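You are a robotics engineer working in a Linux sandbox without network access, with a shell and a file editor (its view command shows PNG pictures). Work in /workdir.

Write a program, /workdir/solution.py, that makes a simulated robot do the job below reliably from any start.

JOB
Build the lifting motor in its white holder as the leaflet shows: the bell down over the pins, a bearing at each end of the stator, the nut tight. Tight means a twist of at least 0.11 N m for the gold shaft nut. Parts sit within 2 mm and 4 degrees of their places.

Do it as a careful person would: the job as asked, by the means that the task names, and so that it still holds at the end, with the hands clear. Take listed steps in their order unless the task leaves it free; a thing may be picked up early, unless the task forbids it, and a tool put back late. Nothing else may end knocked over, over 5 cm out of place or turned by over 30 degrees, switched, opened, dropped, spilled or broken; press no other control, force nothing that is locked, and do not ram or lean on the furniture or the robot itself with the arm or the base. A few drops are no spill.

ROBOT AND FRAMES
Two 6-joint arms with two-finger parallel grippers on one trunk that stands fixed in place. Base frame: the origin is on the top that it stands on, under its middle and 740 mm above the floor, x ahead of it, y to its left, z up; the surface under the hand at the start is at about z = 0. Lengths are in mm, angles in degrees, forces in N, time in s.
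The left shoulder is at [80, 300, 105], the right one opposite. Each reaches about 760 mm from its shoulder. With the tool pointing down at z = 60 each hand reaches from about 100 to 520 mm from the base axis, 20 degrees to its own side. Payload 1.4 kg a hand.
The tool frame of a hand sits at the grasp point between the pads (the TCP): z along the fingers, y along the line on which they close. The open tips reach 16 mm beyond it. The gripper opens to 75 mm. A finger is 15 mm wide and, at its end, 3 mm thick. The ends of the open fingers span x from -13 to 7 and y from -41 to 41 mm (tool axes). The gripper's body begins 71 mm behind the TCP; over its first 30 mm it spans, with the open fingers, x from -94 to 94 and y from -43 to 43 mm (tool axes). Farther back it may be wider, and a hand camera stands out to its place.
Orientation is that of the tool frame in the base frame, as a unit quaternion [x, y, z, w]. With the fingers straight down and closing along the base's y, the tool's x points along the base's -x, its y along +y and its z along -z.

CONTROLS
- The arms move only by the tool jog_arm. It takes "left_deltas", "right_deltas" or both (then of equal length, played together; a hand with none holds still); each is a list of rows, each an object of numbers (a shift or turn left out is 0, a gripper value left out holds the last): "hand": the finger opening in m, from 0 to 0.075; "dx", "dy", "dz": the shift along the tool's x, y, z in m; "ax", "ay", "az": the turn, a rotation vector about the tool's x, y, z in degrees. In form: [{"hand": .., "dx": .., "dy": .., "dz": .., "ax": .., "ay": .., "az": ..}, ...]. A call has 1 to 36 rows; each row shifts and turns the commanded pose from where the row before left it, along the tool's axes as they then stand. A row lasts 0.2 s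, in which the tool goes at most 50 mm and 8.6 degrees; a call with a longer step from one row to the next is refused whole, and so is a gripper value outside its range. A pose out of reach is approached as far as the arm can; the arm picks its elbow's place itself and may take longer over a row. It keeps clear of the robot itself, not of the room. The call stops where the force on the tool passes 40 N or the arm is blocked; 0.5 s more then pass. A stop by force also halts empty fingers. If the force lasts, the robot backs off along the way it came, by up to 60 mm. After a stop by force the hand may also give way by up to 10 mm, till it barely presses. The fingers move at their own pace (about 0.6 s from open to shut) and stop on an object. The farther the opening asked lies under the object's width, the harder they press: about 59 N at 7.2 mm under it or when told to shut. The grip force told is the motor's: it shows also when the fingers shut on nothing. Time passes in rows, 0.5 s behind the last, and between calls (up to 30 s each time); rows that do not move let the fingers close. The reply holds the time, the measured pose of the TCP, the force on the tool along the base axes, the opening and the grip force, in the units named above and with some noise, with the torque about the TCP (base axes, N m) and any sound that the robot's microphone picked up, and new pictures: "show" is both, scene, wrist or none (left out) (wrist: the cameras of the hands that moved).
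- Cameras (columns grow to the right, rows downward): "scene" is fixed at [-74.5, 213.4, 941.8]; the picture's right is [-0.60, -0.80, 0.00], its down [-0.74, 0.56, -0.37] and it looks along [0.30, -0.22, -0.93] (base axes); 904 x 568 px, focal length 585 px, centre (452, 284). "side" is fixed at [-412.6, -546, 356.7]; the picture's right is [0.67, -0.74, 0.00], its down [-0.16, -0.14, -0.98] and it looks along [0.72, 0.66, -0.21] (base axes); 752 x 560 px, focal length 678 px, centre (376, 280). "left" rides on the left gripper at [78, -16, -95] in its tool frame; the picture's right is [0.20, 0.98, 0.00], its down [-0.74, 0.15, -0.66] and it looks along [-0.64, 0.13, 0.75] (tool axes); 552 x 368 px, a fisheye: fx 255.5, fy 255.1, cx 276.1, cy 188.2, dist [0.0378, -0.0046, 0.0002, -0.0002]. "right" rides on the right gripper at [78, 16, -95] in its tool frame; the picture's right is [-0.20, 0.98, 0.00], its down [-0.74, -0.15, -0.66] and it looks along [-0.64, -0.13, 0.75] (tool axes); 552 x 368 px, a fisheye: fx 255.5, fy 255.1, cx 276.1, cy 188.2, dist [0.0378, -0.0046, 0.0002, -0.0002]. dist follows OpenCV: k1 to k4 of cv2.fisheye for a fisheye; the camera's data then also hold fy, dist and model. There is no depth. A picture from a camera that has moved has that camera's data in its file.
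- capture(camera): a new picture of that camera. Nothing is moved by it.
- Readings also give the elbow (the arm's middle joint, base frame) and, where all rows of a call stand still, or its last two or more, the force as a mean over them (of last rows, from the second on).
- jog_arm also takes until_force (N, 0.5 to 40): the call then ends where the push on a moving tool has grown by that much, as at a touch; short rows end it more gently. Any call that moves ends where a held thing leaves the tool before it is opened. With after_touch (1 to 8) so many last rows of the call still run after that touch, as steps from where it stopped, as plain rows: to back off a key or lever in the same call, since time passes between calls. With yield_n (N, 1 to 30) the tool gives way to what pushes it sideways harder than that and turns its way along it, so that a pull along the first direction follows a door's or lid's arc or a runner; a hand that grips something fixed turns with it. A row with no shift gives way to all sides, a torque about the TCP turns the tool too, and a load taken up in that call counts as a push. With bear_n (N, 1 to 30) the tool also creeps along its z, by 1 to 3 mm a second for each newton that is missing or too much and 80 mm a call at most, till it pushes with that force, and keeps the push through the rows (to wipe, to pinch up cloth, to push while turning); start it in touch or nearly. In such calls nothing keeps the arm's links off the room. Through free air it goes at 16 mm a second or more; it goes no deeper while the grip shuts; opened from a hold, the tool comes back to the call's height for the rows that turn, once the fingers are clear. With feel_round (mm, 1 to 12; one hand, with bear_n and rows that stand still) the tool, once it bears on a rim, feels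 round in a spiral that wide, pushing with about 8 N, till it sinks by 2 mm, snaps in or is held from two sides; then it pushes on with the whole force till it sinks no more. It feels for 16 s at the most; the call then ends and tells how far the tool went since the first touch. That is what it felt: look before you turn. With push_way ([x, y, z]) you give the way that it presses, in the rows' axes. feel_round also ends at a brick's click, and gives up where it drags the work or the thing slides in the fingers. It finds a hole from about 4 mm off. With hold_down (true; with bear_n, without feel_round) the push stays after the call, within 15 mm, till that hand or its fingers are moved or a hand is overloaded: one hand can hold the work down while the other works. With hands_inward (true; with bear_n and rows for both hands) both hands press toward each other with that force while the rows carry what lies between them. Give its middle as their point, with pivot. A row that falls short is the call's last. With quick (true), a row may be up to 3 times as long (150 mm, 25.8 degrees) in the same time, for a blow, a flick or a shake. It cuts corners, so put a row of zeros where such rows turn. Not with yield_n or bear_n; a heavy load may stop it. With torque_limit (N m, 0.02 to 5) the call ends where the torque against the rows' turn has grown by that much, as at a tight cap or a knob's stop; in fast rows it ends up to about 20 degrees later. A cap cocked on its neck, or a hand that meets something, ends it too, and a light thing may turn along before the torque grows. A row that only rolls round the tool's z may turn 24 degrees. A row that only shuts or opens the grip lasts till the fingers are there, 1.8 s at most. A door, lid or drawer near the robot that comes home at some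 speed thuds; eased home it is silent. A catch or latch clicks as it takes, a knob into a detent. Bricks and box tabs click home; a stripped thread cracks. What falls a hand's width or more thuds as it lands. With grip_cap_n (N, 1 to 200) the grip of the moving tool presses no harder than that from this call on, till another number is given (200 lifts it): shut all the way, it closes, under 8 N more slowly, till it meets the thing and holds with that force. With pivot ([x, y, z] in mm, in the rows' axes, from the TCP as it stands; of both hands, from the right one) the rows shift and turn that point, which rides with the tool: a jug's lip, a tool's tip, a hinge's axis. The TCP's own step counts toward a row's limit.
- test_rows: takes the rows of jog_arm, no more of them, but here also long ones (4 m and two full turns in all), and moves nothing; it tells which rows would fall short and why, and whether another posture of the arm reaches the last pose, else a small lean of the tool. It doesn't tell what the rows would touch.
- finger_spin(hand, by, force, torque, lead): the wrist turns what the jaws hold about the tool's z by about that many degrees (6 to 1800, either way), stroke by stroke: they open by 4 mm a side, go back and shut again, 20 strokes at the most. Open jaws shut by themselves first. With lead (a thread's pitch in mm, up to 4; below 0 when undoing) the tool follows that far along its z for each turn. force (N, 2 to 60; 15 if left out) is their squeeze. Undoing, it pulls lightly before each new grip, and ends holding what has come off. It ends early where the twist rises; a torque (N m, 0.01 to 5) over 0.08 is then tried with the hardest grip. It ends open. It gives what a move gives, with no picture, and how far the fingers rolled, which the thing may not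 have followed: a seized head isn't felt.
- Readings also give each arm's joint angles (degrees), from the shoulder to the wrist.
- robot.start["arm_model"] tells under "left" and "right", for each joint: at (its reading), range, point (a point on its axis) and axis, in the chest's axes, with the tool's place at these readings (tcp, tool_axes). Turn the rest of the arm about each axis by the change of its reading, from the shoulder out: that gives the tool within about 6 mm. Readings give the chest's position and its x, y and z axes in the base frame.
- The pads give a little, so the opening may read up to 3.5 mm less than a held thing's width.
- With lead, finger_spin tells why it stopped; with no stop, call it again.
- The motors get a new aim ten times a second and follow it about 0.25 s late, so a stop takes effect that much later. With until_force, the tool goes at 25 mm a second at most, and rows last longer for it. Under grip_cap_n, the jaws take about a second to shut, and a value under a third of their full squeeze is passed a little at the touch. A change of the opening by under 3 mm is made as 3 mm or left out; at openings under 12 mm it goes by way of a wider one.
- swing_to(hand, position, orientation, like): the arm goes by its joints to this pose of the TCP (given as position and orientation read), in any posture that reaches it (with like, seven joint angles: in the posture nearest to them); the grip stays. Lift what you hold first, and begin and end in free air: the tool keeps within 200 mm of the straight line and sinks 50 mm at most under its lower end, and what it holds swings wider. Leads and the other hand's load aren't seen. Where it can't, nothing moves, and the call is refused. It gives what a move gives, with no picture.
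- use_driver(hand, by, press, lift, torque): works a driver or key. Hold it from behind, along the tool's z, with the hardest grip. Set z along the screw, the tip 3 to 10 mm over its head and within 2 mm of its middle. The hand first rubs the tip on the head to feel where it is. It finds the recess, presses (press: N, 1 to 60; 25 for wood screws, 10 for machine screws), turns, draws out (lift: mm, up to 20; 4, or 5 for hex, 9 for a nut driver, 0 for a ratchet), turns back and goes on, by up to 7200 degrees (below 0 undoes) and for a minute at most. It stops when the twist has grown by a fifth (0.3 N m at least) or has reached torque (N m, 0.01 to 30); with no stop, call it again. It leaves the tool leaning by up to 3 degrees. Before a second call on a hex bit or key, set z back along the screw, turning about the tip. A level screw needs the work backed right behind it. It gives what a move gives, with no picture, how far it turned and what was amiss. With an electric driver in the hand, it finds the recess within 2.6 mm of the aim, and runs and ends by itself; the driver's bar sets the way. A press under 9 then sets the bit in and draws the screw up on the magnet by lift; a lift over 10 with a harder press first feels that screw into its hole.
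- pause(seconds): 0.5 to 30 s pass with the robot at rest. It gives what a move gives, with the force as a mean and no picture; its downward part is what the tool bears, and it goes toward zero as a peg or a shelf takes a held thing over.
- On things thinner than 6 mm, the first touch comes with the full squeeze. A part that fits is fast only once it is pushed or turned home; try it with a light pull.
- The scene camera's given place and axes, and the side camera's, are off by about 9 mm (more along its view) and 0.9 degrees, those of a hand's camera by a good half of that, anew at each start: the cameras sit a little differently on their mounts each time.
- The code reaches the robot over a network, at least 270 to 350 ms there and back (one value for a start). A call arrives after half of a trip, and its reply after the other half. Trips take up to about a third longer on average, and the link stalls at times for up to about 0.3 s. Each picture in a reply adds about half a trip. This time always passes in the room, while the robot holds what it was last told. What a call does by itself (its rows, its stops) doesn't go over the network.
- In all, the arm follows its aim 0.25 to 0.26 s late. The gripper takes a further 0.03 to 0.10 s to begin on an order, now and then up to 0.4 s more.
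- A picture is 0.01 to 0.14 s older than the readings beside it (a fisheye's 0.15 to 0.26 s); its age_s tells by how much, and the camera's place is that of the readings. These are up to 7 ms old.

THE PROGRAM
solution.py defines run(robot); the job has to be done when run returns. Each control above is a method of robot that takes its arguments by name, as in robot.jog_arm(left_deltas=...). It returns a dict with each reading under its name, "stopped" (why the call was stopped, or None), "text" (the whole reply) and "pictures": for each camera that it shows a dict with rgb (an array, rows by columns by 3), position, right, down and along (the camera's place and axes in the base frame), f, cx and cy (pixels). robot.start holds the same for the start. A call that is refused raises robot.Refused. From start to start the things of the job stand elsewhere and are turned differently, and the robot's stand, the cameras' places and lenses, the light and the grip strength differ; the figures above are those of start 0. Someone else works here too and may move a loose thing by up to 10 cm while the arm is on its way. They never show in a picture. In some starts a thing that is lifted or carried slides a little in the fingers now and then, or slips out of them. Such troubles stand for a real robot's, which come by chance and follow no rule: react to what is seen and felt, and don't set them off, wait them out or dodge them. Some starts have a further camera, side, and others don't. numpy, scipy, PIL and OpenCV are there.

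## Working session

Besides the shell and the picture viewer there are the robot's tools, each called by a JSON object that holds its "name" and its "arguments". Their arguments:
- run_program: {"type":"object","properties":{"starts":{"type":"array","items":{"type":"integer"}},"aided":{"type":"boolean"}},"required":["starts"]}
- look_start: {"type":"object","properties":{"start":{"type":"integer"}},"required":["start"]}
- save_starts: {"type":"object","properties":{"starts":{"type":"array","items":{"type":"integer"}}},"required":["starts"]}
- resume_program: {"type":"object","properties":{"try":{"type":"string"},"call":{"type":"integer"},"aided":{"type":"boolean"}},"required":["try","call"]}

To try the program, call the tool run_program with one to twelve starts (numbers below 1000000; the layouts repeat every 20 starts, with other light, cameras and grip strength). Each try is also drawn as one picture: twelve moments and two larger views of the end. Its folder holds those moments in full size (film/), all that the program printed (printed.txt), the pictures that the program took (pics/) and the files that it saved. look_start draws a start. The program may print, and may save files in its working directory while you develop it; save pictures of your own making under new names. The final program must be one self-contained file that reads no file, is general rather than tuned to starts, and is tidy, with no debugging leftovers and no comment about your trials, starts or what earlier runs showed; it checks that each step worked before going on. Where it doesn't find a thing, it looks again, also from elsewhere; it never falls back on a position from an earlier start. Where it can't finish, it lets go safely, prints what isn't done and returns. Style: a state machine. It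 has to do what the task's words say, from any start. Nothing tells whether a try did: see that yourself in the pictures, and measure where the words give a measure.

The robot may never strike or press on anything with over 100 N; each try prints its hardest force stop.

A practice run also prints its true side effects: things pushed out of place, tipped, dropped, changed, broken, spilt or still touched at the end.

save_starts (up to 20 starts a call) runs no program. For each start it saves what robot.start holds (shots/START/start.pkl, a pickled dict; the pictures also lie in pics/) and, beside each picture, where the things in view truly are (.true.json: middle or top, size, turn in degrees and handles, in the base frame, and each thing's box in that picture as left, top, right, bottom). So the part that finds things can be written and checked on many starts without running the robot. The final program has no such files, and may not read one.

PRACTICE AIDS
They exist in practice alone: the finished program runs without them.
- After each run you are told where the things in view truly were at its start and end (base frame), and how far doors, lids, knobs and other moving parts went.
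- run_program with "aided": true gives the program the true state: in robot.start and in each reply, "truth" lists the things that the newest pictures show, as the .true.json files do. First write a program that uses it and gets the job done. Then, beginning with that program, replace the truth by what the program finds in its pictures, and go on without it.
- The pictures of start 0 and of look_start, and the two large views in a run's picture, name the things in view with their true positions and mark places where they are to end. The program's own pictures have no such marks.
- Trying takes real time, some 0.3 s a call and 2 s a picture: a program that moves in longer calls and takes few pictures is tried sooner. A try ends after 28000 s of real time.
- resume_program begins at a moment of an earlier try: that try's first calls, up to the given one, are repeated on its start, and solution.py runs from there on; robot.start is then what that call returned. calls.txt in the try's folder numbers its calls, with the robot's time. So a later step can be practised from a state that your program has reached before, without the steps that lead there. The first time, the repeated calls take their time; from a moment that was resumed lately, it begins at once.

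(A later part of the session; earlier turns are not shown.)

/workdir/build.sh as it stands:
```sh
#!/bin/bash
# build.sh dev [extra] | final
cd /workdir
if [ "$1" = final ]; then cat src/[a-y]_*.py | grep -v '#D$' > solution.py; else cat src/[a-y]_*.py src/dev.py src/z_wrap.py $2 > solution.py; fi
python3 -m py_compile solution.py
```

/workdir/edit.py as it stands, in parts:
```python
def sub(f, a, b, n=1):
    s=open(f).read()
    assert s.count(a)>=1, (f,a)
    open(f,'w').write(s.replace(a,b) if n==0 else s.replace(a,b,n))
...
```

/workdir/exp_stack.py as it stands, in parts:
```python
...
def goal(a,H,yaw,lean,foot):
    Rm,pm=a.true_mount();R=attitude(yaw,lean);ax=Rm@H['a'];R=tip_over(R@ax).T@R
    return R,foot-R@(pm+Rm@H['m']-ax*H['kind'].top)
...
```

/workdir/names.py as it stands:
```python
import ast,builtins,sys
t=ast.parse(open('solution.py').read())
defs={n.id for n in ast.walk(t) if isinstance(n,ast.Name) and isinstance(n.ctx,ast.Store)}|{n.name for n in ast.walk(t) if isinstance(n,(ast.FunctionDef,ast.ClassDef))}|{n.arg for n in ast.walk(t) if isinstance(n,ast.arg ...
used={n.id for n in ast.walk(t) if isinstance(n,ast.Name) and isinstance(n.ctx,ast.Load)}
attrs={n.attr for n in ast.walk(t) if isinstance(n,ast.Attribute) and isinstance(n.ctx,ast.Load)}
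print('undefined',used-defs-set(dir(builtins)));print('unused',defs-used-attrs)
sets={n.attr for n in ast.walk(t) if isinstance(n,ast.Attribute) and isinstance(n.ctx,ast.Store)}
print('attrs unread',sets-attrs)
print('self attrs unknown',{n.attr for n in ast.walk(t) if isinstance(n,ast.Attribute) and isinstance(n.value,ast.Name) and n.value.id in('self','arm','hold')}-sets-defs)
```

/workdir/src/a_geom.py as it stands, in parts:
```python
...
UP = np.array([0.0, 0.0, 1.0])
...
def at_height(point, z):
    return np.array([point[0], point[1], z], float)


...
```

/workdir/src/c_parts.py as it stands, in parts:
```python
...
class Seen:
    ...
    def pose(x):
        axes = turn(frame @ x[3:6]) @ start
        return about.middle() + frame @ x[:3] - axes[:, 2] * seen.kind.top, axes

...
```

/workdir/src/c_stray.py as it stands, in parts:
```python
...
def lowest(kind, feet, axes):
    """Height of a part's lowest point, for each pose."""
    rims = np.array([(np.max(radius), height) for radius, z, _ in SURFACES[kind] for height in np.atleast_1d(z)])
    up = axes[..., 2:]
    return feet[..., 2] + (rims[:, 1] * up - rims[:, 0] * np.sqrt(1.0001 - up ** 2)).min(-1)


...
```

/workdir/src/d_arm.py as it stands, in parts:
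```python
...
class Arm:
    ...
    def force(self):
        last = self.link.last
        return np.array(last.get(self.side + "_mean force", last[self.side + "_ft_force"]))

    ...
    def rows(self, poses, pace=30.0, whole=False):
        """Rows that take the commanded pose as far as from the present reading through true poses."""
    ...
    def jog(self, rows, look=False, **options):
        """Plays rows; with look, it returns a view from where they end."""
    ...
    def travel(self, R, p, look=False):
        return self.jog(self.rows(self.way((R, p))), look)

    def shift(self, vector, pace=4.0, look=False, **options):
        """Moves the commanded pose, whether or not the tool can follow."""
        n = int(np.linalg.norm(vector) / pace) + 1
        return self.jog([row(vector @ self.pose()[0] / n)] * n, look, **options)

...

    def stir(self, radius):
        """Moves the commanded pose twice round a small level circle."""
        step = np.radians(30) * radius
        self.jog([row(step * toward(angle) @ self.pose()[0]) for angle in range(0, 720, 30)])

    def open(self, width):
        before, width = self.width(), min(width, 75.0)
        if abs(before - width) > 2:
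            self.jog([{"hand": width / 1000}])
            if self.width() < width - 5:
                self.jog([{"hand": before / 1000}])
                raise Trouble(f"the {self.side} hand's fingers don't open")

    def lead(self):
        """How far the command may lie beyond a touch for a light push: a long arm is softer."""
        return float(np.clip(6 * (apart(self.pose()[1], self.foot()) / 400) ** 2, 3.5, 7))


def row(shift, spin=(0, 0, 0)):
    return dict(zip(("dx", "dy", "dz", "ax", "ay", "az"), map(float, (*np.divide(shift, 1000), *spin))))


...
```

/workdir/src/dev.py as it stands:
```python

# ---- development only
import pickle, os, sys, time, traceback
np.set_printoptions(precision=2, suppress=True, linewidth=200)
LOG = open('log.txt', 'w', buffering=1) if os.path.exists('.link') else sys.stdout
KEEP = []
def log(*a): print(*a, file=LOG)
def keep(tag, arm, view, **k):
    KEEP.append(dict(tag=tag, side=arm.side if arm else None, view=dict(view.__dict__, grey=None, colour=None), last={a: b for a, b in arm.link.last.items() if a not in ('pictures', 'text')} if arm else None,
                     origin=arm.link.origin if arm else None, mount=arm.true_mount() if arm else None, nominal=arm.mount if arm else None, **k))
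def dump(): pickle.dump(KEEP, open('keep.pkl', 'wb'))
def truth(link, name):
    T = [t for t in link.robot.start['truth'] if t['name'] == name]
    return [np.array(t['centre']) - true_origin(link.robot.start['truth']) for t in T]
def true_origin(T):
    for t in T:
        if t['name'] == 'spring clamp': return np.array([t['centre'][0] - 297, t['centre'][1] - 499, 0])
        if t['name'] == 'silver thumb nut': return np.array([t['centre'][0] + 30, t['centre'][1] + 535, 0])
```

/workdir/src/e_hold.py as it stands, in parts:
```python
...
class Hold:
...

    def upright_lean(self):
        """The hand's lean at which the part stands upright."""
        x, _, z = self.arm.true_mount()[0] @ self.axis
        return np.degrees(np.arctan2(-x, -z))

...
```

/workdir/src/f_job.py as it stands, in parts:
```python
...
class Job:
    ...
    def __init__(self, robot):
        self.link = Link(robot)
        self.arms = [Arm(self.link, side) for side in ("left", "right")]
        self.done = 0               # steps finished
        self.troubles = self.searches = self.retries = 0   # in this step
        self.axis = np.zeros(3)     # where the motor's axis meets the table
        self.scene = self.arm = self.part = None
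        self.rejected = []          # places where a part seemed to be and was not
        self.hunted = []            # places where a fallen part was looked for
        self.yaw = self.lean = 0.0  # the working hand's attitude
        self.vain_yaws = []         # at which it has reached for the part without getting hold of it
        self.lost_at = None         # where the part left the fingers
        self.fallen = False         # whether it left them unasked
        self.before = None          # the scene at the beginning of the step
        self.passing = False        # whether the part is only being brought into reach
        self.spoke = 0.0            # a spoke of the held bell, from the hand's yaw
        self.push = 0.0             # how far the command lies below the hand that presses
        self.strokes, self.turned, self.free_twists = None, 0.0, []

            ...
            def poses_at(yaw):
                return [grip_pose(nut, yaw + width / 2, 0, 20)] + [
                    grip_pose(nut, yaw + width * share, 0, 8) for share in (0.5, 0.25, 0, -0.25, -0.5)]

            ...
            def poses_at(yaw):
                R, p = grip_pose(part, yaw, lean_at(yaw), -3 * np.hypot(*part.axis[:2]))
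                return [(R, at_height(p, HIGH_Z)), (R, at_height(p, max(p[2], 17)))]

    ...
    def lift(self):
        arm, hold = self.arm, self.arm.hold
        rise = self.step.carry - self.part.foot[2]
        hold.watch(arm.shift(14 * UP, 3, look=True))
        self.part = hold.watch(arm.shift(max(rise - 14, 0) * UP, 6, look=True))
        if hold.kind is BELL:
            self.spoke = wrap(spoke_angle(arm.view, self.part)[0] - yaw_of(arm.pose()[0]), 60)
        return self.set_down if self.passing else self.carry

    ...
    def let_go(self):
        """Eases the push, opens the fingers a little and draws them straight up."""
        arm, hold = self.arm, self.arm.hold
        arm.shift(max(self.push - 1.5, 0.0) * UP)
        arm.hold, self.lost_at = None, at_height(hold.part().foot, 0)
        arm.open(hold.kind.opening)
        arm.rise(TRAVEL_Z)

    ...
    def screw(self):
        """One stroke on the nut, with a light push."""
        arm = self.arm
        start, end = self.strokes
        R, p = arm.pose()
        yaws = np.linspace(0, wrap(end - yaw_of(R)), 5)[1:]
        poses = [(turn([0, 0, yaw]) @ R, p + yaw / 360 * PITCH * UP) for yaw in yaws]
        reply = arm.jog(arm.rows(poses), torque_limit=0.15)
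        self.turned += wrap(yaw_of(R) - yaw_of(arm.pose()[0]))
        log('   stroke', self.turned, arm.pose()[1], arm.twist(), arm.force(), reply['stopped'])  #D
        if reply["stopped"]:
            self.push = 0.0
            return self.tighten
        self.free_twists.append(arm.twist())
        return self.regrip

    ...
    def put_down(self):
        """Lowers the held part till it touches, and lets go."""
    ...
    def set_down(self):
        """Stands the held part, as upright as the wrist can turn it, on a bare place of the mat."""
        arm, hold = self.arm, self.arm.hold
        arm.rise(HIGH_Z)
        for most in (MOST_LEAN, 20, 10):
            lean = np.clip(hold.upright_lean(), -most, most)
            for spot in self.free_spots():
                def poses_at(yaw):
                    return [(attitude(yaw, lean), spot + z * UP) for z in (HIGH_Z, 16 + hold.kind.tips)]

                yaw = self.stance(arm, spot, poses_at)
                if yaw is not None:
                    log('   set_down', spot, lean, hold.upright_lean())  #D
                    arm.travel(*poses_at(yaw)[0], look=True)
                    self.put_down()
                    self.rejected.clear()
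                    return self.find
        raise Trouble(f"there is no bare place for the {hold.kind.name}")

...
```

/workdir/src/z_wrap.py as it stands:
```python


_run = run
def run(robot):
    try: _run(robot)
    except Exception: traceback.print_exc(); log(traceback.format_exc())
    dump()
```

```bash
cd /workdir; grep -H "   take " runs/02[4-9]_*/log.txt runs/03*/log.txt | sed -e 's/runs\///; s/\/*log.txt://' | head -70; grep -n "until_force" src/*.py
```

```text
027_start44   take [-0.81 -1.65 -0.86] [-0.4 -0.6  1. ]
027_start44   take [-1.01 -0.16  1.47] [ 1.1 -0.3  1.2]
027_start44   take [ 0.25 -0.71  1.99] [-0.1 -0.5  0.6]
027_start44   take [-0.41  0.05  1.66] [2.5 0.1 1.8]
027_start44   take [ 0.91 -1.08 -1.54] [0.5 0.9 0.4]
027_start44   take [ 0.65 -1.1   2.44] [ 0.9 -0.8  0.9]
027_start44   take [ 1.01 -1.35  2.06] [0.6 0.7 0.4]
027_start44   take [ 0.97 -0.23 -0.92] [-0.1  0.7  2.8]
028_start17   take [0.5  1.47 1.46] [-0.7 -2.   1.6]
028_start17   take [ 0.97 -2.81  3.43] [ 1.1 -0.3  0.8]
028_start17   take [ 0.45 -0.83  0.1 ] [-0.2  0.4  1.9]
028_start17   take [ 1.24  0.28 -0.81] [-0.5 -0.1  0.5]
028_start44   take [-0.53 -0.   -1.14] [-3.7 -1.4 -1.5]
028_start8   take [-1.09 -1.17  2.05] [ 0.4 -1.   1.4]
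028_start8   take [0.17 0.32 2.01] [0.  0.1 0.1]
028_start8   take [1.41 1.65 1.48] [ 1.1 -0.1  1.2]
028_start8   take [2.16 1.13 4.21] [0.2 0.6 1.2]
028_start8   take [ 1.18 -1.4   0.71] [-0.5  0.4  0.9]
028_start8   take [0.03 1.44 3.56] [0.3 1.  0.2]
028_start8   take [-1.63 -0.91  3.67] [-1.  -0.7  0.7]
029_start10   take [-0.81  1.01  4.24] [ 0.  -1.5  1.3]
029_start10   take [-0.92  1.13 -0.7 ] [ 1.2 -0.7  0.7]
029_start10   take [ 2.64 -3.81 36.25] [ 1.1 -0.4  1.2]
029_start10   take [ 3.88 -3.71 35.9 ] [ 0.1 -0.6  0.6]
029_start10   take [1.05 0.13 2.34] [0.5 1.2 0.8]
029_start10   take [-0.42  0.67 -0.37] [ 0.3 -0.2  0.7]
029_start10   take [-0.37 -0.31  0.63] [0.2 0.1 1.2]
029_start10   take [ 3.27 -0.9   3.33] [0.5 0.  0.4]
029_start10   take [1.94 0.13 2.01] [-0.4  0.   0.2]
029_start10   take [ 0.34 -1.75 -0.24] [ 0.4 -0.3  1.2]
029_start10   take [ 1.82 -2.2   2.47] [ 0.8 -0.2  2.6]
029_start10   take [ 0.01 -0.25 -0.59] [-0.2 -0.6  1.1]
029_start10   take [ 0.13 -0.01  0.68] [0.8 0.1 1.9]
029_start10   take [ 1.75 -1.6   1.11] [ 0.2 -0.4  1. ]
029_start10   take [ 3.3  -1.57  1.62] [-0.9  1.1  1.6]
029_start10   take [-0.02 -0.54 -0.71] [0.3 0.2 0.3]
029_start10   take [-0.55 -2.68 -1.1 ] [ 1.3 -0.4 -0.3]
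029_start14   take [0.52 0.55 3.84] [-0.5  0.1  3.2]
029_start14   take [-1.67  1.32 -0.91] [-1.1  2.3 -0.9]
029_start14   take [ 1.34 -0.56  5.13] [ 0.6 -0.6  2.5]
029_start14   take [ 0.87 -2.56  3.67] [ 1.3 -0.4  2.6]
029_start17   take [1.99 1.14 0.88] [0.5 0.7 1.7]
029_start17   take [ 0.49  0.31 -0.4 ] [0.5 0.4 2.9]
029_start19   take [-0.05 -1.17  0.96] [ 0.6 -0.7  0.7]
029_start3   take [-0.83 -0.73 -1.15] [-2.2 -1.9  0.8]
029_start3   take [ 0.32 -0.96 25.33] [-0.7 -0.5  0.9]
029_start3   take [ 0.57 -1.1  26.02] [-0.4 -0.3  0.6]
029_start3   take [ 0.48 -1.27 25.73] [-1.1 -0.4 -0.2]
029_start3   take [ 1.21 -1.65 24.99] [-0.9 -1.1 -0.5]
029_start3   take [ 2.2  -1.61 26.33] [0.5 1.1 0.7]
029_start5   take [-0.65 -0.88  0.82] [ 0.5 -0.2  2.8]
029_start5   take [ 0.13  1.29 -0.34] [0.2 0.3 1.2]
029_start5   take [ 0.22 -0.29  3.45] [0.3 0.1 1.1]
029_start5   take [-1.29 -0.98  0.18] [4.4 1.5 0.6]
029_start5   take [1.56 0.09 0.17] [-0.5  0.4  1.9]
029_start5   take [ 1.69 -0.76 -0.07] [-0.8  0.7  0.5]
029_start5   take [ 2.74 -1.78  3.3 ] [-1.5  3.3  0. ]
029_start5   take [1.06 1.43 0.47] [-0.9  0.3  1.5]
029_start5   take [ 0.95 -0.28 33.55] [-0.7 -1.9  0.5]
029_start5   take [ 2.77 -1.19 33.9 ] [ 0.4 -1.3  0.2]
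029_start5   take [-0.43 -0.71  0.53] [ 0.1 -0.5  1. ]
029_start5   take [-0.94 -0.52  1.68] [ 2.3 -2.6  1.6]
029_start5   take [1.45 0.44 5.33] [0.1 0.5 1.2]
029_start5   take [-0.04  0.86 -0.12] [-0.8  0.   1.5]
029_start5   take [0.54 0.24 1.53] [-0.2 -0.1  0.5]
029_start5   take [ 1.17 -0.18  2.86] [ 0.8 -0.2  1.6]
029_start5   take [ 1.41 -0.16 -0.68] [-0.3  0.5  1.3]
030_start48   take [-0.36 -0.56  1.39] [0.3 0.7 0.4]
030_start48   take [0.61 2.3  1.35] [-1.4 -0.8  0.3]
033_start111   take [ 0.37  0.25 -0.09] [-0.3 -0.4  0. ]
src/d_arm.py:237:                if "until_force" in options or ("torque_limit" in options and "torque" in reply["stopped"]):
src/f_job.py:371:        arm.jog(arm.rows([low], 3), until_force=9)
src/f_job.py:634:                arm.shift((spare - gap) * UP, pace, until_force=7)
```

```bash
cd /workdir; grep -v "lock \|settle" runs/033_start111/log.txt | sed -n '/TROUBLE/,$p' | cut -c1-190 | head -120
```

```text
TROUBLE the stator slipped out of the fingers
 231.8 recover 142
 234.2 review 144
   under [-0.04  0.43  8.  ] 0.85625
   review [-2.99  2.99 40.38] 0.3393939393939394
 237.5 find 147
   found [(array([ -52.4, -115.9,   -0. ]), 0.51)]
 242.4 plan 149
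   plan right lean 0 yaw -40.0 [ 0.19 -0.01 15.  ]
 242.4 approach 151
   found []
 249.4 find 153
   found []
   found []
 253.0 hunt 156
   newcomers [[ -52.  -116.    11.2]] [0.68]
   stray [ -52. -116.    0.] [ -48.89 -113.23   29.73] 179.01451694626306 94.71998505452754 0.5399837038761495
 274.3 pick_up 167
   pick_up right True -40.0 32.0 0
   take [ 0.37  0.25 -0.09] [-0.3 -0.4  0. ]
 298.1 set_down 175
TROUBLE the stator slipped out of the fingers
 302.3 recover 176
 305.4 find 178
   found [(array([ -66.3, -128.9,   -0. ]), 0.48)]
 308.3 plan 180
   plan right lean 0 yaw 40.0 [ 0.19 -0.01 15.  ]
 308.3 approach 182
   found []
 317.5 find 184
   found []
   found []
 322.1 hunt 187
   newcomers [[-410.  -334.    11.2]
 [ -66.  -128.    11.2]] [0.22 0.69]
   stray [ -66. -128.    0.] [ -63.18 -125.97   29.5 ] 179.57114378532853 62.798605376930325 0.5281484041940315
 343.4 pick_up 198
   pick_up right True -56.0 32.0 0
   take [0.12 0.66 1.58] [ 0.2 -1.6  2.7]
 367.0 set_down 206
TROUBLE the stator slipped out of the fingers
 371.8 recover 207
 374.8 find 209
   found []
   found []
 377.7 hunt 212
   newcomers [[-412.  -320.    11.2]
 [ -92.  -146.    11.2]] [0.17 0.67]
   stray [ -92. -146.    0.] [ -87.54 -143.56   29.71] 178.2499142121587 62.92302174967642 0.5461794983326084
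 397.5 pick_up 221
   pick_up right True 88.0 -32.0 0
   take [ 0.56 -0.66  0.39] [-1.4 -1.7  1. ]
 415.8 set_down 228
   set_down [  0. 102.   0.] 32.0 146.5150872821911
   put_down 72.75262426567922 [0.6 1.3 0.2]
   put_down 11.953934433836508 [-2.8 -3.7 -2.1]
   put_down 11.16585414378595 [-2.5 -1.6 -1.2]
 438.2 find 237
   found []
   found []
 443.3 hunt 240
   newcomers [[-400.  -326.    11.2]
 [  28.   112.    11.2]] [0.25 0.81]
   stray [ 28. 112.   0.] [ 9.18 92.61 24.81] 98.42161144680013 52.063361233214486 0.5764705882352941
 461.4 pick_up 245
   pick_up right True 0.0 22.0 0
   take [0.1  0.35 0.54] [-0.1 -0.2  1.7]
 489.2 set_down 277
TROUBLE the stator slipped out of the fingers
 493.8 recover 278
 496.4 find 280
   found []
   found []
 501.7 hunt 283
   newcomers [[ 24.  104.   11.2]] [0.83]
   stray [ 24. 104.   0.] [ 3.48 87.65 24.21] 97.04567820106095 48.665907163407816 0.5523965141612202
 524.2 pick_up 292
   pick_up right True 0.0 22.0 0
   take [1.45 1.44 0.12] [-0.3  0.6  1.3]
 553.8 set_down 322
   set_down [ 82. 160.   0.] 32.0 118.80262878652525
   put_down 81.73774521294135 [-0.8  0.2  0.2]
   put_down 12.997716531214586 [-3.5 -3.   1.4]
   put_down -2.0469227655226874 [-3.5 -3.   1.4]
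 575.9 find 332
   found []
   found []
 581.9 hunt 335
   newcomers [[ 92.  166.   11.2]] [0.86]
   stray [ 92. 166.   0.] [ 67.37 149.07  23.87] 94.79625694354928 49.39470884757282 0.5651673066374109
 604.8 pick_up 347
   pick_up left True 104.0 -32.0 0
   take [ 0.39 -1.34 -0.64] [ 1.3 -0.8  2.1]
 624.5 set_down 354
   set_down [  0. 102.   0.] 32.0 62.71405707757612
   put_down 67.19479942426915 [-1.4  1.1 -0.7]
   put_down 15.534746993753837 [-0.5  0.9 -0.1]
   put_down 2.2959761732718142 [-0.5  0.9 -0.1]
 647.2 find 363
   found [(array([-11.5, 119.5,   0. ]), 0.72)]
 650.9 plan 365
   plan right lean 0 yaw 0.0 [ 0.19 -0.01 15.  ]
 650.9 approach 367
   found [(array([-11.7, 119.5,   0. ]), 0.89)]
 660.2 grip 369
   pre [-11.67 119.51   0.07] 0.9212121212121213 [ 0.22 -0.56  1.38] True
   pre [-11.7  119.54   0.11] 0.8666666666666667 [0.52 0.16 0.61] True
   gripped [-11.68 119.43   0.11] 0.8303030303030303 44.0 [-11.47 119.78  36.62]
     watch [-11.68 119.43   0.11] [ 0.02 -0.03] still 0.00 0.83 slid [ 0.   -0.01  0.02] -0.1 0.83 [-0.6  -1.2   0.69] 44.0
 668.3 lift 375
     watch [-11.66 119.76   8.09] [0.24 0.23] still 0.06 0.82 slid [ 0.04  0.08 -0.05] -0.0 0.82 [-2.12 -3.36 -2.48] 44.0
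     watch [-13.63 119.76  56.5 ] [0.62 0.75] still 0.05 0.87 slid [-0.06  0.01 -0.02] 0.2 0.86 [-0.44 -1.53 -3.11] 44.0
 674.6 carry 377
     watch [-2.83  2.89 69.82] [-0.01 -0.29] still 0.04 0.87 slid [ 0.12  0.05 -0.22] 0.2 0.87 [3.05 3.14 0.26] 44.0
 678.0 align 379
     watch [ 1.05 -1.44 62.02] [0.08 0.11] still 0.04 0.84 slid [ 0.17  0.07 -0.23] 0.1 0.83 [-3.4 -2.6 -3.7] 44.0
     watch [ 0.   -0.55 58.7 ] [0.08 0.12] still 0.04 0.85 slid [ 0.1   0.07 -0.19] 0.2 0.86 [ 0.4  0.  -0.6] 44.0
 687.0 lower 388
     watch [-0.52 -0.36 55.27] [0.12 0.14] still 0.02 0.85 slid [ 0.07  0.03 -0.11] 0.0 0.85 [1.65 0.88 0.01] 44.0
   lower 3.5 push 0.1 stuck 0
```

```bash
cd /workdir; cat edit.py; cat > /tmp/e.py <<'E'
exec(open('/workdir/edit.py').read())
sub('d_arm', '''                if "until_force" in options or ("torque_limit" in options and "torque" in reply["stopped"]):
''', '''                if "torque_limit" in options and "torque" in reply["stopped"]:
''')
sub('d_arm', '''    def shift(self, vector, pace=4.0, look=False, **options):''', '''    def shift(self, vector, pace=4.0, look=False):''')
sub('d_arm', '''        return self.jog([row(vector @ self.pose()[0] / n)] * n, look, **options)''', '''        return self.jog([row(vector @ self.pose()[0] / n)] * n, look)''')
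sub('d_arm', '''    def stir(self, radius):''', '''    def sink(self, goal):
        """Goes down to a place in short steps; where something holds the hand up, it eases the push and stays."""
        push = -self.lead()     # the joints' friction takes up as much at first
        while push < self.lead() and self.pose()[1][2] > goal[2] + 0.5:
            before = self.pose()[1]
            descent = min(0.6 * self.lead(), before[2] - goal[2] + 0.5)
            self.shift(at_height(0.3 * (goal - before), -descent), 2)
            sunk = before[2] - self.pose()[1][2]
            push = descent - sunk + push * (sunk < descent / 3)
            log('        sink %.1f sunk %.1f push %.1f' % (descent, sunk, push), self.pose()[1] - goal, self.force())  #D
        self.shift(max(push - 1.5, 0.0) * UP)

    def stir(self, radius):''')
sub('e_hold', '''    def upright_lean(self):''', '''    def clearance(self):
        """How high the part's lowest point is over the table."""
        part = self.part()
        return lowest(self.kind, part.foot, part.axis)

    def upright_lean(self):''')
sub('f_job', '''        arm.jog(arm.rows([low], 3), until_force=9)
''', '''        arm.sink(low[1])
''')
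s=open('/workdir/src/f_job.py').read()
a=s.index('        arm, hold = self.arm, self.arm.hold\n        for pace, spare in'); b=s.index('        self.push = 0.0\n        self.let_go()')
s=s[:a]+'''        arm = self.arm
        arm.sink(arm.pose()[1] - (arm.hold.clearance() + 10) * UP)
        log('   put_down', arm.hold.clearance(), arm.force())  #D
'''+s[b:]
open('/workdir/src/f_job.py','w').write(s)
sub('f_job', '''                    arm.travel(*poses_at(yaw)[0], look=True)
                    self.put_down()
''', '''                    arm.travel(*poses_at(yaw)[0], look=True)
                    arm.shift((15 - hold.clearance()) * UP, 5, look=True)
                    self.put_down()
''')
E
python3 /tmp/e.py; ./build.sh dev; grep -n "def put_down" -A32 src/f_job.py
```

```text
def sub(f, a, b, n=1):
    s=open(f).read()
    assert s.count(a)>=1, (f,a)
    open(f,'w').write(s.replace(a,b) if n==0 else s.replace(a,b,n))
def between(f, a, b, new):
    s=open(f).read();i=s.index(a);j=s.index(b,i) if b else len(s)
    open(f,'w').write(s[:i]+new+s[j:])
627:    def put_down(self):
628-        """Lowers the held part till it touches, and lets go."""
629-        arm, hold = self.arm, self.arm.hold
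630-        for pace, spare in ((5, 10), (2, -arm.lead()), (2, -arm.lead())):
631-            part = hold.part()
632-            gap = lowest(part.kind, part.foot, part.axis)
633-            if gap > max(spare, 3):
634-                arm.shift((spare - gap) * UP, pace, until_force=7)
635-            log('   put_down', gap, arm.force())  #D
636-        self.push = 0.0
637-        self.let_go()
638-
639-    def set_down(self):
640-        """Stands the held part, as upright as the wrist can turn it, on a bare place of the mat."""
641-        arm, hold = self.arm, self.arm.hold
642-        arm.rise(HIGH_Z)
643-        for most in (MOST_LEAN, 20, 10):
644-            lean = np.clip(hold.upright_lean(), -most, most)
645-            for spot in self.free_spots():
646-                def poses_at(yaw):
647-                    return [(attitude(yaw, lean), spot + z * UP) for z in (HIGH_Z, 16 + hold.kind.tips)]
648-
649-                yaw = self.stance(arm, spot, poses_at)
650-                if yaw is not None:
651-                    log('   set_down', spot, lean, hold.upright_lean())  #D
652-                    arm.travel(*poses_at(yaw)[0], look=True)
653-                    self.put_down()
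654-                    self.rejected.clear()
655-                    return self.find
656-        raise Trouble(f"there is no bare place for the {hold.kind.name}")
657-
658-    def recover(self):
659-        """Gets the hand free, with nothing in it, and starts the step again."""Traceback (most recent call last):
  File "/tmp/e.py", line 2, in <module>
    sub('d_arm', '''                if "until_force" in options or ("torque_limit" in options and "torque" in reply["stopped"]):
    ~~~^^^^^^^^^^^^^^^^^^^^^^^^^^^^^^^^^^^^^^^^^^^^^^^^^^^^^^^^^^^^^^^^^^^^^^^^^^^^^^^^^^^^^^^^^^^^^^^^^^^^^^^^^^^^^^^^^^^^^^^^^
    ''', '''                if "torque_limit" in options and "torque" in reply["stopped"]:
    ^^^^^^^^^^^^^^^^^^^^^^^^^^^^^^^^^^^^^^^^^^^^^^^^^^^^^^^^^^^^^^^^^^^^^^^^^^^^^^^^^^^^^^
    ''')
    ^^^^
  File "<string>", line 2, in sub
FileNotFoundError: [Errno 2] No such file or directory: 'd_arm'
```

```bash
cd /workdir; sed -i "s/sub('d_arm'/sub('src\/d_arm.py'/; s/sub('e_hold'/sub('src\/e_hold.py'/; s/sub('f_job'/sub('src\/f_job.py'/" /tmp/e.py; python3 /tmp/e.py; ./build.sh dev; grep -n "def put_down" -A28 src/f_job.py; grep -n "def at_height" -A3 src/a_geom.py; python3 names.py
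```

```text
627:    def put_down(self):
628-        """Lowers the held part till it touches, and lets go."""
629-        arm = self.arm
630-        arm.sink(arm.pose()[1] - (arm.hold.clearance() + 10) * UP)
631-        log('   put_down', arm.hold.clearance(), arm.force())  #D
632-        self.push = 0.0
633-        self.let_go()
634-
635-    def set_down(self):
636-        """Stands the held part, as upright as the wrist can turn it, on a bare place of the mat."""
637-        arm, hold = self.arm, self.arm.hold
638-        arm.rise(HIGH_Z)
639-        for most in (MOST_LEAN, 20, 10):
640-            lean = np.clip(hold.upright_lean(), -most, most)
641-            for spot in self.free_spots():
642-                def poses_at(yaw):
643-                    return [(attitude(yaw, lean), spot + z * UP) for z in (HIGH_Z, 16 + hold.kind.tips)]
644-
645-                yaw = self.stance(arm, spot, poses_at)
646-                if yaw is not None:
647-                    log('   set_down', spot, lean, hold.upright_lean())  #D
648-                    arm.travel(*poses_at(yaw)[0], look=True)
649-                    arm.shift((15 - hold.clearance()) * UP, 5, look=True)
650-                    self.put_down()
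651-                    self.rejected.clear()
652-                    return self.find
653-        raise Trouble(f"there is no bare place for the {hold.kind.name}")
654-
655-    def recover(self):
55:def at_height(point, z):
56-    return np.array([point[0], point[1], z], float)
57-
58-
undefined set()
unused {None, 'time', '_', 'truth', '__init__'}
attrs unread set()
self attrs unknown set()
```

{"name": "run_program", "arguments": {"starts": [104,106,107,108,109,113,131,111]}}

```text
start 104: the program ran to its end; ended at 805 s after 441 calls; force stops 0; side effects: none; picture: runs/034_start104/film.png
truly, at the start (base frame, mm): red motor bell middle [262.0, 63.0, 24.0], turned 8.0 degrees; ball bearing middle [319.0, 258.0, 24.0], turned -122.0 degrees; wound stator middle [160.0, -202.0, 16.0], turned -153.0 degrees; ball bearing middle [265.0, 174.0, 24.0], turned -122.0 degrees; gold shaft nut middle [292.0, 216.0, 28.0], turned 58.0 degrees; bearing peg board middle [292.0, 216.0, 13.0], turned -122.0 degrees; green cell middle [334.0, -461.0, 41.0], turned 90.0 degrees; green cell middle [334.0, -507.0, 41.0], turned 90.0 degrees; leaflet middle [561.0, -100.0, 133.0], turned -91.0 degrees; spring clamp middle [581.0, 439.0, 13.0], turned 125.0 degrees; wooden cell rack middle [334.0, -530.0, 15.0], turned -90.0 degrees; green cell middle [334.0, -553.0, 41.0], turned 90.0 degrees; green cell middle [334.0, -599.0, 41.0], turned 90.0 degrees; silver thumb nut middle [254.0, -595.0, 8.0], turned 90.0 degrees
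truly, at the end (base frame, mm): red motor bell middle [284.0, -60.0, 32.0], turned -44.0 degrees; ball bearing middle [284.0, -60.0, 43.0], turned -109.0 degrees; wound stator middle [284.0, -59.0, 31.0], turned -110.0 degrees; ball bearing middle [284.0, -60.0, 19.0], turned -82.0 degrees; gold shaft nut middle [284.0, -60.0, 56.0], turned 53.0 degrees; green cell middle [334.0, -461.0, 41.0], turned 90.0 degrees; green cell middle [334.0, -507.0, 41.0], turned 90.0 degrees; bearing peg board middle [292.0, 216.0, 13.0], turned -122.0 degrees; green cell middle [334.0, -553.0, 41.0], turned 90.0 degrees; wooden cell rack middle [334.0, -530.0, 15.0], turned -90.0 degrees; silver thumb nut middle [254.0, -595.0, 8.0], turned 90.0 degrees; green cell middle [334.0, -599.0, 41.0], turned 90.0 degrees; white pack shell middle [299.0, -730.0, 49.0], turned -90.0 degrees; spring clamp middle [581.0, 439.0, 13.0], turned 125.0 degrees
The nut takes a twist of 0.23 N m.
The motor is built and the nut is tight.

start 106: the program ran to its end; ended at 1230 s after 687 calls; force stops 0; side effects: none; picture: runs/034_start106/film.png
truly, at the start (base frame, mm): red motor bell middle [121.0, -88.0, 24.0], turned -59.0 degrees; ball bearing middle [386.0, 183.0, 24.0], turned -109.0 degrees; wound stator middle [392.0, -254.0, 16.0], turned -138.0 degrees; ball bearing middle [355.0, 88.0, 24.0], turned -109.0 degrees; gold shaft nut middle [371.0, 135.0, 28.0], turned 71.0 degrees; bearing peg board middle [371.0, 135.0, 13.0], turned -109.0 degrees; spring clamp middle [581.0, 389.0, 13.0], turned 125.0 degrees; green cell middle [334.0, -511.0, 41.0], turned 90.0 degrees; leaflet middle [583.0, -120.0, 133.0], turned -96.0 degrees; green cell middle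 [334.0, -557.0, 41.0], turned 90.0 degrees; wooden cell rack middle [334.0, -580.0, 15.0], turned -90.0 degrees; green cell middle [334.0, -603.0, 41.0], turned 90.0 degrees; green cell middle [334.0, -649.0, 41.0], turned 90.0 degrees; silver thumb nut middle [254.0, -645.0, 8.0], turned 90.0 degrees
truly, at the end (base frame, mm): red motor bell middle [284.0, -110.0, 32.0], turned -104.0 degrees; ball bearing middle [284.0, -110.0, 19.0], turned -168.0 degrees; wound stator middle [283.0, -110.0, 31.0], turned 161.0 degrees; ball bearing middle [284.0, -110.0, 43.0], turned -138.0 degrees; gold shaft nut middle [284.0, -110.0, 56.0], turned 38.0 degrees; green cell middle [334.0, -511.0, 41.0], turned 90.0 degrees; green cell middle [334.0, -557.0, 41.0], turned 90.0 degrees; wooden cell rack middle [334.0, -580.0, 15.0], turned -90.0 degrees; green cell middle [334.0, -603.0, 41.0], turned 90.0 degrees; green cell middle [334.0, -649.0, 41.0], turned 90.0 degrees; bearing peg board middle [370.0, 136.0, 13.0], turned -108.0 degrees; spring clamp middle [581.0, 389.0, 13.0], turned 125.0 degrees; white pack shell middle [299.0, -780.0, 49.0], turned -90.0 degrees
carry: the stator slipped out of the fingers
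set_down: the stator slipped out of the fingers
The nut takes a twist of 0.29 N m.
The motor is built and the nut is tight.

start 107: the program ran to its end; ended at 787 s after 415 calls; force stops 0; side effects: none; picture: runs/034_start107/film.png
truly, at the start (base frame, mm): red motor bell middle [198.0, -22.0, 24.0], turned -55.0 degrees; ball bearing middle [263.0, 216.0, 24.0], turned -68.0 degrees; wound stator middle [311.0, -303.0, 16.0], turned 137.0 degrees; ball bearing middle [301.0, 124.0, 24.0], turned -68.0 degrees; gold shaft nut middle [282.0, 170.0, 28.0], turned 112.0 degrees; bearing peg board middle [282.0, 170.0, 13.0], turned -68.0 degrees; leaflet middle [545.0, -119.0, 133.0], turned -89.0 degrees; spring clamp middle [581.0, 389.0, 13.0], turned 125.0 degrees; green cell middle [334.0, -511.0, 41.0], turned 90.0 degrees; green cell middle [334.0, -557.0, 41.0], turned 90.0 degrees; wooden cell rack middle [334.0, -580.0, 15.0], turned -90.0 degrees; green cell middle [334.0, -603.0, 41.0], turned 90.0 degrees; green cell middle [334.0, -649.0, 41.0], turned 90.0 degrees; silver thumb nut middle [254.0, -645.0, 8.0], turned 90.0 degrees
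truly, at the end (base frame, mm): red motor bell middle [284.0, -110.0, 32.0], turned -104.0 degrees; ball bearing middle [284.0, -110.0, 43.0], turned -104.0 degrees; wound stator middle [283.0, -110.0, 31.0], turned -155.0 degrees; ball bearing middle [284.0, -110.0, 19.0], turned -110.0 degrees; gold shaft nut middle [284.0, -110.0, 56.0], turned 71.0 degrees; green cell middle [334.0, -511.0, 41.0], turned 90.0 degrees; bearing peg board middle [282.0, 170.0, 13.0], turned -68.0 degrees; green cell middle [334.0, -557.0, 41.0], turned 90.0 degrees; wooden cell rack middle [334.0, -580.0, 15.0], turned -90.0 degrees; green cell middle [334.0, -603.0, 41.0], turned 90.0 degrees; green cell middle [334.0, -649.0, 41.0], turned 90.0 degrees; spring clamp middle [581.0, 389.0, 13.0], turned 125.0 degrees
The nut takes a twist of 0.40 N m.
The motor is built and the nut is tight.

start 108: the program ran to its end; ended at 735 s after 418 calls; force stops 0; side effects: none; picture: runs/034_start108/film.png
truly, at the start (base frame, mm): red motor bell middle [242.0, 40.0, 24.0], turned 52.0 degrees; ball bearing middle [337.0, 200.0, 24.0], turned -88.0 degrees; wound stator middle [219.0, -209.0, 16.0], turned -13.0 degrees; ball bearing middle [340.0, 100.0, 24.0], turned -88.0 degrees; gold shaft nut middle [339.0, 150.0, 28.0], turned 92.0 degrees; bearing peg board middle [339.0, 150.0, 13.0], turned -88.0 degrees; spring clamp middle [581.0, 389.0, 13.0], turned 125.0 degrees; leaflet middle [550.0, -113.0, 133.0], turned -93.0 degrees; green cell middle [334.0, -511.0, 41.0], turned 90.0 degrees; green cell middle [334.0, -557.0, 41.0], turned 90.0 degrees; wooden cell rack middle [334.0, -580.0, 15.0], turned -90.0 degrees; green cell middle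 [334.0, -603.0, 41.0], turned 90.0 degrees; green cell middle [334.0, -649.0, 41.0], turned 90.0 degrees; silver thumb nut middle [254.0, -645.0, 8.0], turned 90.0 degrees
truly, at the end (base frame, mm): red motor bell middle [284.0, -110.0, 32.0], turned 16.0 degrees; ball bearing middle [284.0, -110.0, 19.0], turned -149.0 degrees; wound stator middle [284.0, -110.0, 31.0], turned -41.0 degrees; ball bearing middle [284.0, -110.0, 43.0], turned -133.0 degrees; gold shaft nut middle [284.0, -110.0, 56.0], turned 35.0 degrees; green cell middle [334.0, -511.0, 41.0], turned 90.0 degrees; green cell middle [334.0, -557.0, 41.0], turned 90.0 degrees; green cell middle [334.0, -603.0, 41.0], turned 90.0 degrees; wooden cell rack middle [334.0, -580.0, 15.0], turned -90.0 degrees; bearing peg board middle [338.0, 150.0, 13.0], turned -88.0 degrees; green cell middle [334.0, -649.0, 41.0], turned 90.0 degrees; white pack shell middle [299.0, -780.0, 49.0], turned -90.0 degrees; spring clamp middle [581.0, 389.0, 13.0], turned 125.0 degrees
The nut takes a twist of 0.28 N m.
The motor is built and the nut is tight.

start 109: the program ran to its end; ended at 825 s after 448 calls; force stops 0; side effects: none; picture: runs/034_start109/film.png
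truly, at the start (base frame, mm): red motor bell middle [197.0, -14.0, 24.0], turned 141.0 degrees; ball bearing middle [326.0, 132.0, 24.0], turned -106.0 degrees; wound stator middle [223.0, -278.0, 16.0], turned 103.0 degrees; ball bearing middle [298.0, 36.0, 24.0], turned -106.0 degrees; gold shaft nut middle [312.0, 84.0, 28.0], turned 74.0 degrees; leaflet middle [608.0, -286.0, 133.0], turned -98.0 degrees; spring clamp middle [581.0, 339.0, 13.0], turned 125.0 degrees; bearing peg board middle [312.0, 84.0, 13.0], turned -106.0 degrees; green cell middle [334.0, -561.0, 41.0], turned 90.0 degrees; green cell middle [334.0, -607.0, 41.0], turned 90.0 degrees; wooden cell rack middle [334.0, -630.0, 15.0], turned -90.0 degrees; green cell middle [334.0, -653.0, 41.0], turned 90.0 degrees; green cell middle [334.0, -699.0, 41.0], turned 90.0 degrees; silver thumb nut middle [254.0, -695.0, 8.0], turned 90.0 degrees
truly, at the end (base frame, mm): red motor bell middle [284.0, -160.0, 32.0], turned 76.0 degrees; ball bearing middle [284.0, -160.0, 43.0], turned -149.0 degrees; wound stator middle [284.0, -160.0, 31.0], turned 151.0 degrees; ball bearing middle [284.0, -160.0, 19.0], turned 133.0 degrees; gold shaft nut middle [284.0, -160.0, 56.0], turned -5.0 degrees; green cell middle [334.0, -561.0, 41.0], turned 90.0 degrees; green cell middle [334.0, -607.0, 41.0], turned 90.0 degrees; bearing peg board middle [312.0, 84.0, 13.0], turned -106.0 degrees; wooden cell rack middle [334.0, -630.0, 15.0], turned -90.0 degrees; green cell middle [334.0, -653.0, 41.0], turned 90.0 degrees; silver thumb nut middle [254.0, -695.0, 8.0], turned 90.0 degrees; green cell middle [334.0, -699.0, 41.0], turned 90.0 degrees; spring clamp middle [581.0, 339.0, 13.0], turned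 125.0 degrees; leaflet middle [608.0, -286.0, 133.0], turned -98.0 degrees; white pack shell middle [299.0, -830.0, 49.0], turned -90.0 degrees
The nut takes a twist of 0.28 N m.
The motor is built and the nut is tight.

start 113: the program ran to its end; ended at 964 s after 556 calls; force stops 0; side effects: none; picture: runs/034_start113/film.png
truly, at the start (base frame, mm): red motor bell middle [241.0, -9.0, 24.0], turned -116.0 degrees; ball bearing middle [269.0, 198.0, 24.0], turned -120.0 degrees; wound stator middle [345.0, -227.0, 16.0], turned -76.0 degrees; ball bearing middle [219.0, 111.0, 24.0], turned -120.0 degrees; gold shaft nut middle [244.0, 154.0, 28.0], turned 60.0 degrees; leaflet middle [564.0, -272.0, 133.0], turned -74.0 degrees; bearing peg board middle [244.0, 154.0, 13.0], turned -120.0 degrees; spring clamp middle [581.0, 389.0, 13.0], turned 125.0 degrees; green cell middle [334.0, -511.0, 41.0], turned 90.0 degrees; green cell middle [334.0, -557.0, 41.0], turned 90.0 degrees; wooden cell rack middle [334.0, -580.0, 15.0], turned -90.0 degrees; green cell middle [334.0, -603.0, 41.0], turned 90.0 degrees; green cell middle [334.0, -649.0, 41.0], turned 90.0 degrees; silver thumb nut middle [254.0, -645.0, 8.0], turned 90.0 degrees
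truly, at the end (base frame, mm): red motor bell middle [284.0, -110.0, 32.0], turned -164.0 degrees; ball bearing middle [284.0, -110.0, 19.0], turned -169.0 degrees; wound stator middle [283.0, -110.0, 31.0], turned -29.0 degrees; ball bearing middle [284.0, -110.0, 43.0], turned -82.0 degrees; gold shaft nut middle [284.0, -110.0, 56.0], turned 6.0 degrees; green cell middle [334.0, -511.0, 41.0], turned 90.0 degrees; green cell middle [334.0, -557.0, 41.0], turned 90.0 degrees; bearing peg board middle [244.0, 154.0, 13.0], turned -120.0 degrees; wooden cell rack middle [334.0, -580.0, 15.0], turned -90.0 degrees; green cell middle [334.0, -603.0, 41.0], turned 90.0 degrees; silver thumb nut middle [254.0, -645.0, 8.0], turned 90.0 degrees; green cell middle [334.0, -649.0, 41.0], turned 90.0 degrees; spring clamp middle [581.0, 389.0, 13.0], turned 125.0 degrees; leaflet middle [564.0, -272.0, 133.0], turned -74.0 degrees; white pack shell middle [299.0, -780.0, 49.0], turned -90.0 degrees
carry: the stator slipped out of the fingers
set_down: the stator slipped out of the fingers
The nut takes a twist of 0.27 N m.
The motor is built and the nut is tight.

start 131: the program ran to its end; ended at 825 s after 479 calls; force stops 0; side effects: none; picture: runs/034_start131/film.png
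truly, at the start (base frame, mm): red motor bell middle [328.0, 6.0, 24.0], turned -36.0 degrees; ball bearing middle [255.0, 190.0, 24.0], turned -89.0 degrees; wound stator middle [248.0, -261.0, 16.0], turned -159.0 degrees; ball bearing middle [257.0, 90.0, 24.0], turned -89.0 degrees; gold shaft nut middle [256.0, 140.0, 28.0], turned 91.0 degrees; leaflet middle [567.0, -209.0, 133.0], turned -73.0 degrees; spring clamp middle [581.0, 389.0, 13.0], turned 125.0 degrees; bearing peg board middle [256.0, 140.0, 13.0], turned -89.0 degrees; green cell middle [334.0, -511.0, 41.0], turned 90.0 degrees; green cell middle [334.0, -557.0, 41.0], turned 90.0 degrees; wooden cell rack middle [334.0, -580.0, 15.0], turned -90.0 degrees; green cell middle [334.0, -603.0, 41.0], turned 90.0 degrees; green cell middle [334.0, -649.0, 41.0], turned 90.0 degrees; silver thumb nut middle [254.0, -645.0, 8.0], turned 90.0 degrees
truly, at the end (base frame, mm): red motor bell middle [284.0, -110.0, 32.0], turned -44.0 degrees; ball bearing middle [284.0, -110.0, 19.0], turned -139.0 degrees; wound stator middle [284.0, -110.0, 31.0], turned -150.0 degrees; gold shaft nut middle [284.0, -110.0, 56.0], turned 42.0 degrees; green cell middle [334.0, -511.0, 41.0], turned 90.0 degrees; green cell middle [334.0, -557.0, 41.0], turned 90.0 degrees; bearing peg board middle [256.0, 140.0, 13.0], turned -89.0 degrees; wooden cell rack middle [334.0, -580.0, 15.0], turned -90.0 degrees; green cell middle [334.0, -603.0, 41.0], turned 90.0 degrees; green cell middle [334.0, -649.0, 41.0], turned 90.0 degrees; spring clamp middle [581.0, 389.0, 13.0], turned 125.0 degrees; leaflet middle [567.0, -209.0, 133.0], turned -73.0 degrees
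The nut takes a twist of 0.24 N m.
The motor is built and the nut is tight.

start 111: the program ran to its end; ended at 755 s after 419 calls; force stops 0; side effects: none; picture: runs/034_start111/film.png
truly, at the start (base frame, mm): red motor bell middle [328.0, 6.0, 24.0], turned -36.0 degrees; ball bearing middle [255.0, 190.0, 24.0], turned -89.0 degrees; wound stator middle [248.0, -261.0, 16.0], turned -159.0 degrees; ball bearing middle [257.0, 90.0, 24.0], turned -89.0 degrees; gold shaft nut middle [256.0, 140.0, 28.0], turned 91.0 degrees; leaflet middle [567.0, -209.0, 133.0], turned -73.0 degrees; spring clamp middle [581.0, 389.0, 13.0], turned 125.0 degrees; bearing peg board middle [256.0, 140.0, 13.0], turned -89.0 degrees; green cell middle [334.0, -511.0, 41.0], turned 90.0 degrees; green cell middle [334.0, -557.0, 41.0], turned 90.0 degrees; wooden cell rack middle [334.0, -580.0, 15.0], turned -90.0 degrees; green cell middle [334.0, -603.0, 41.0], turned 90.0 degrees; green cell middle [334.0, -649.0, 41.0], turned 90.0 degrees; silver thumb nut middle [254.0, -645.0, 8.0], turned 90.0 degrees
truly, at the end (base frame, mm): red motor bell middle [284.0, -110.0, 32.0], turned -44.0 degrees; ball bearing middle [284.0, -110.0, 19.0], turned -115.0 degrees; wound stator middle [283.0, -110.0, 31.0], turned -107.0 degrees; ball bearing middle [284.0, -110.0, 43.0], turned -46.0 degrees; gold shaft nut middle [284.0, -110.0, 56.0], turned 47.0 degrees; green cell middle [334.0, -511.0, 41.0], turned 90.0 degrees; green cell middle [334.0, -557.0, 41.0], turned 90.0 degrees; bearing peg board middle [256.0, 140.0, 13.0], turned -89.0 degrees; wooden cell rack middle [334.0, -580.0, 15.0], turned -90.0 degrees; green cell middle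 [334.0, -603.0, 41.0], turned 90.0 degrees; silver thumb nut middle [254.0, -645.0, 8.0], turned 90.0 degrees; green cell middle [334.0, -649.0, 41.0], turned 90.0 degrees; spring clamp middle [581.0, 389.0, 13.0], turned 125.0 degrees; white pack shell middle [299.0, -780.0, 49.0], turned -90.0 degrees; leaflet middle [567.0, -209.0, 133.0], turned -73.0 degrees
The nut takes a twist of 0.28 N m.
The motor is built and the nut is tight.
```

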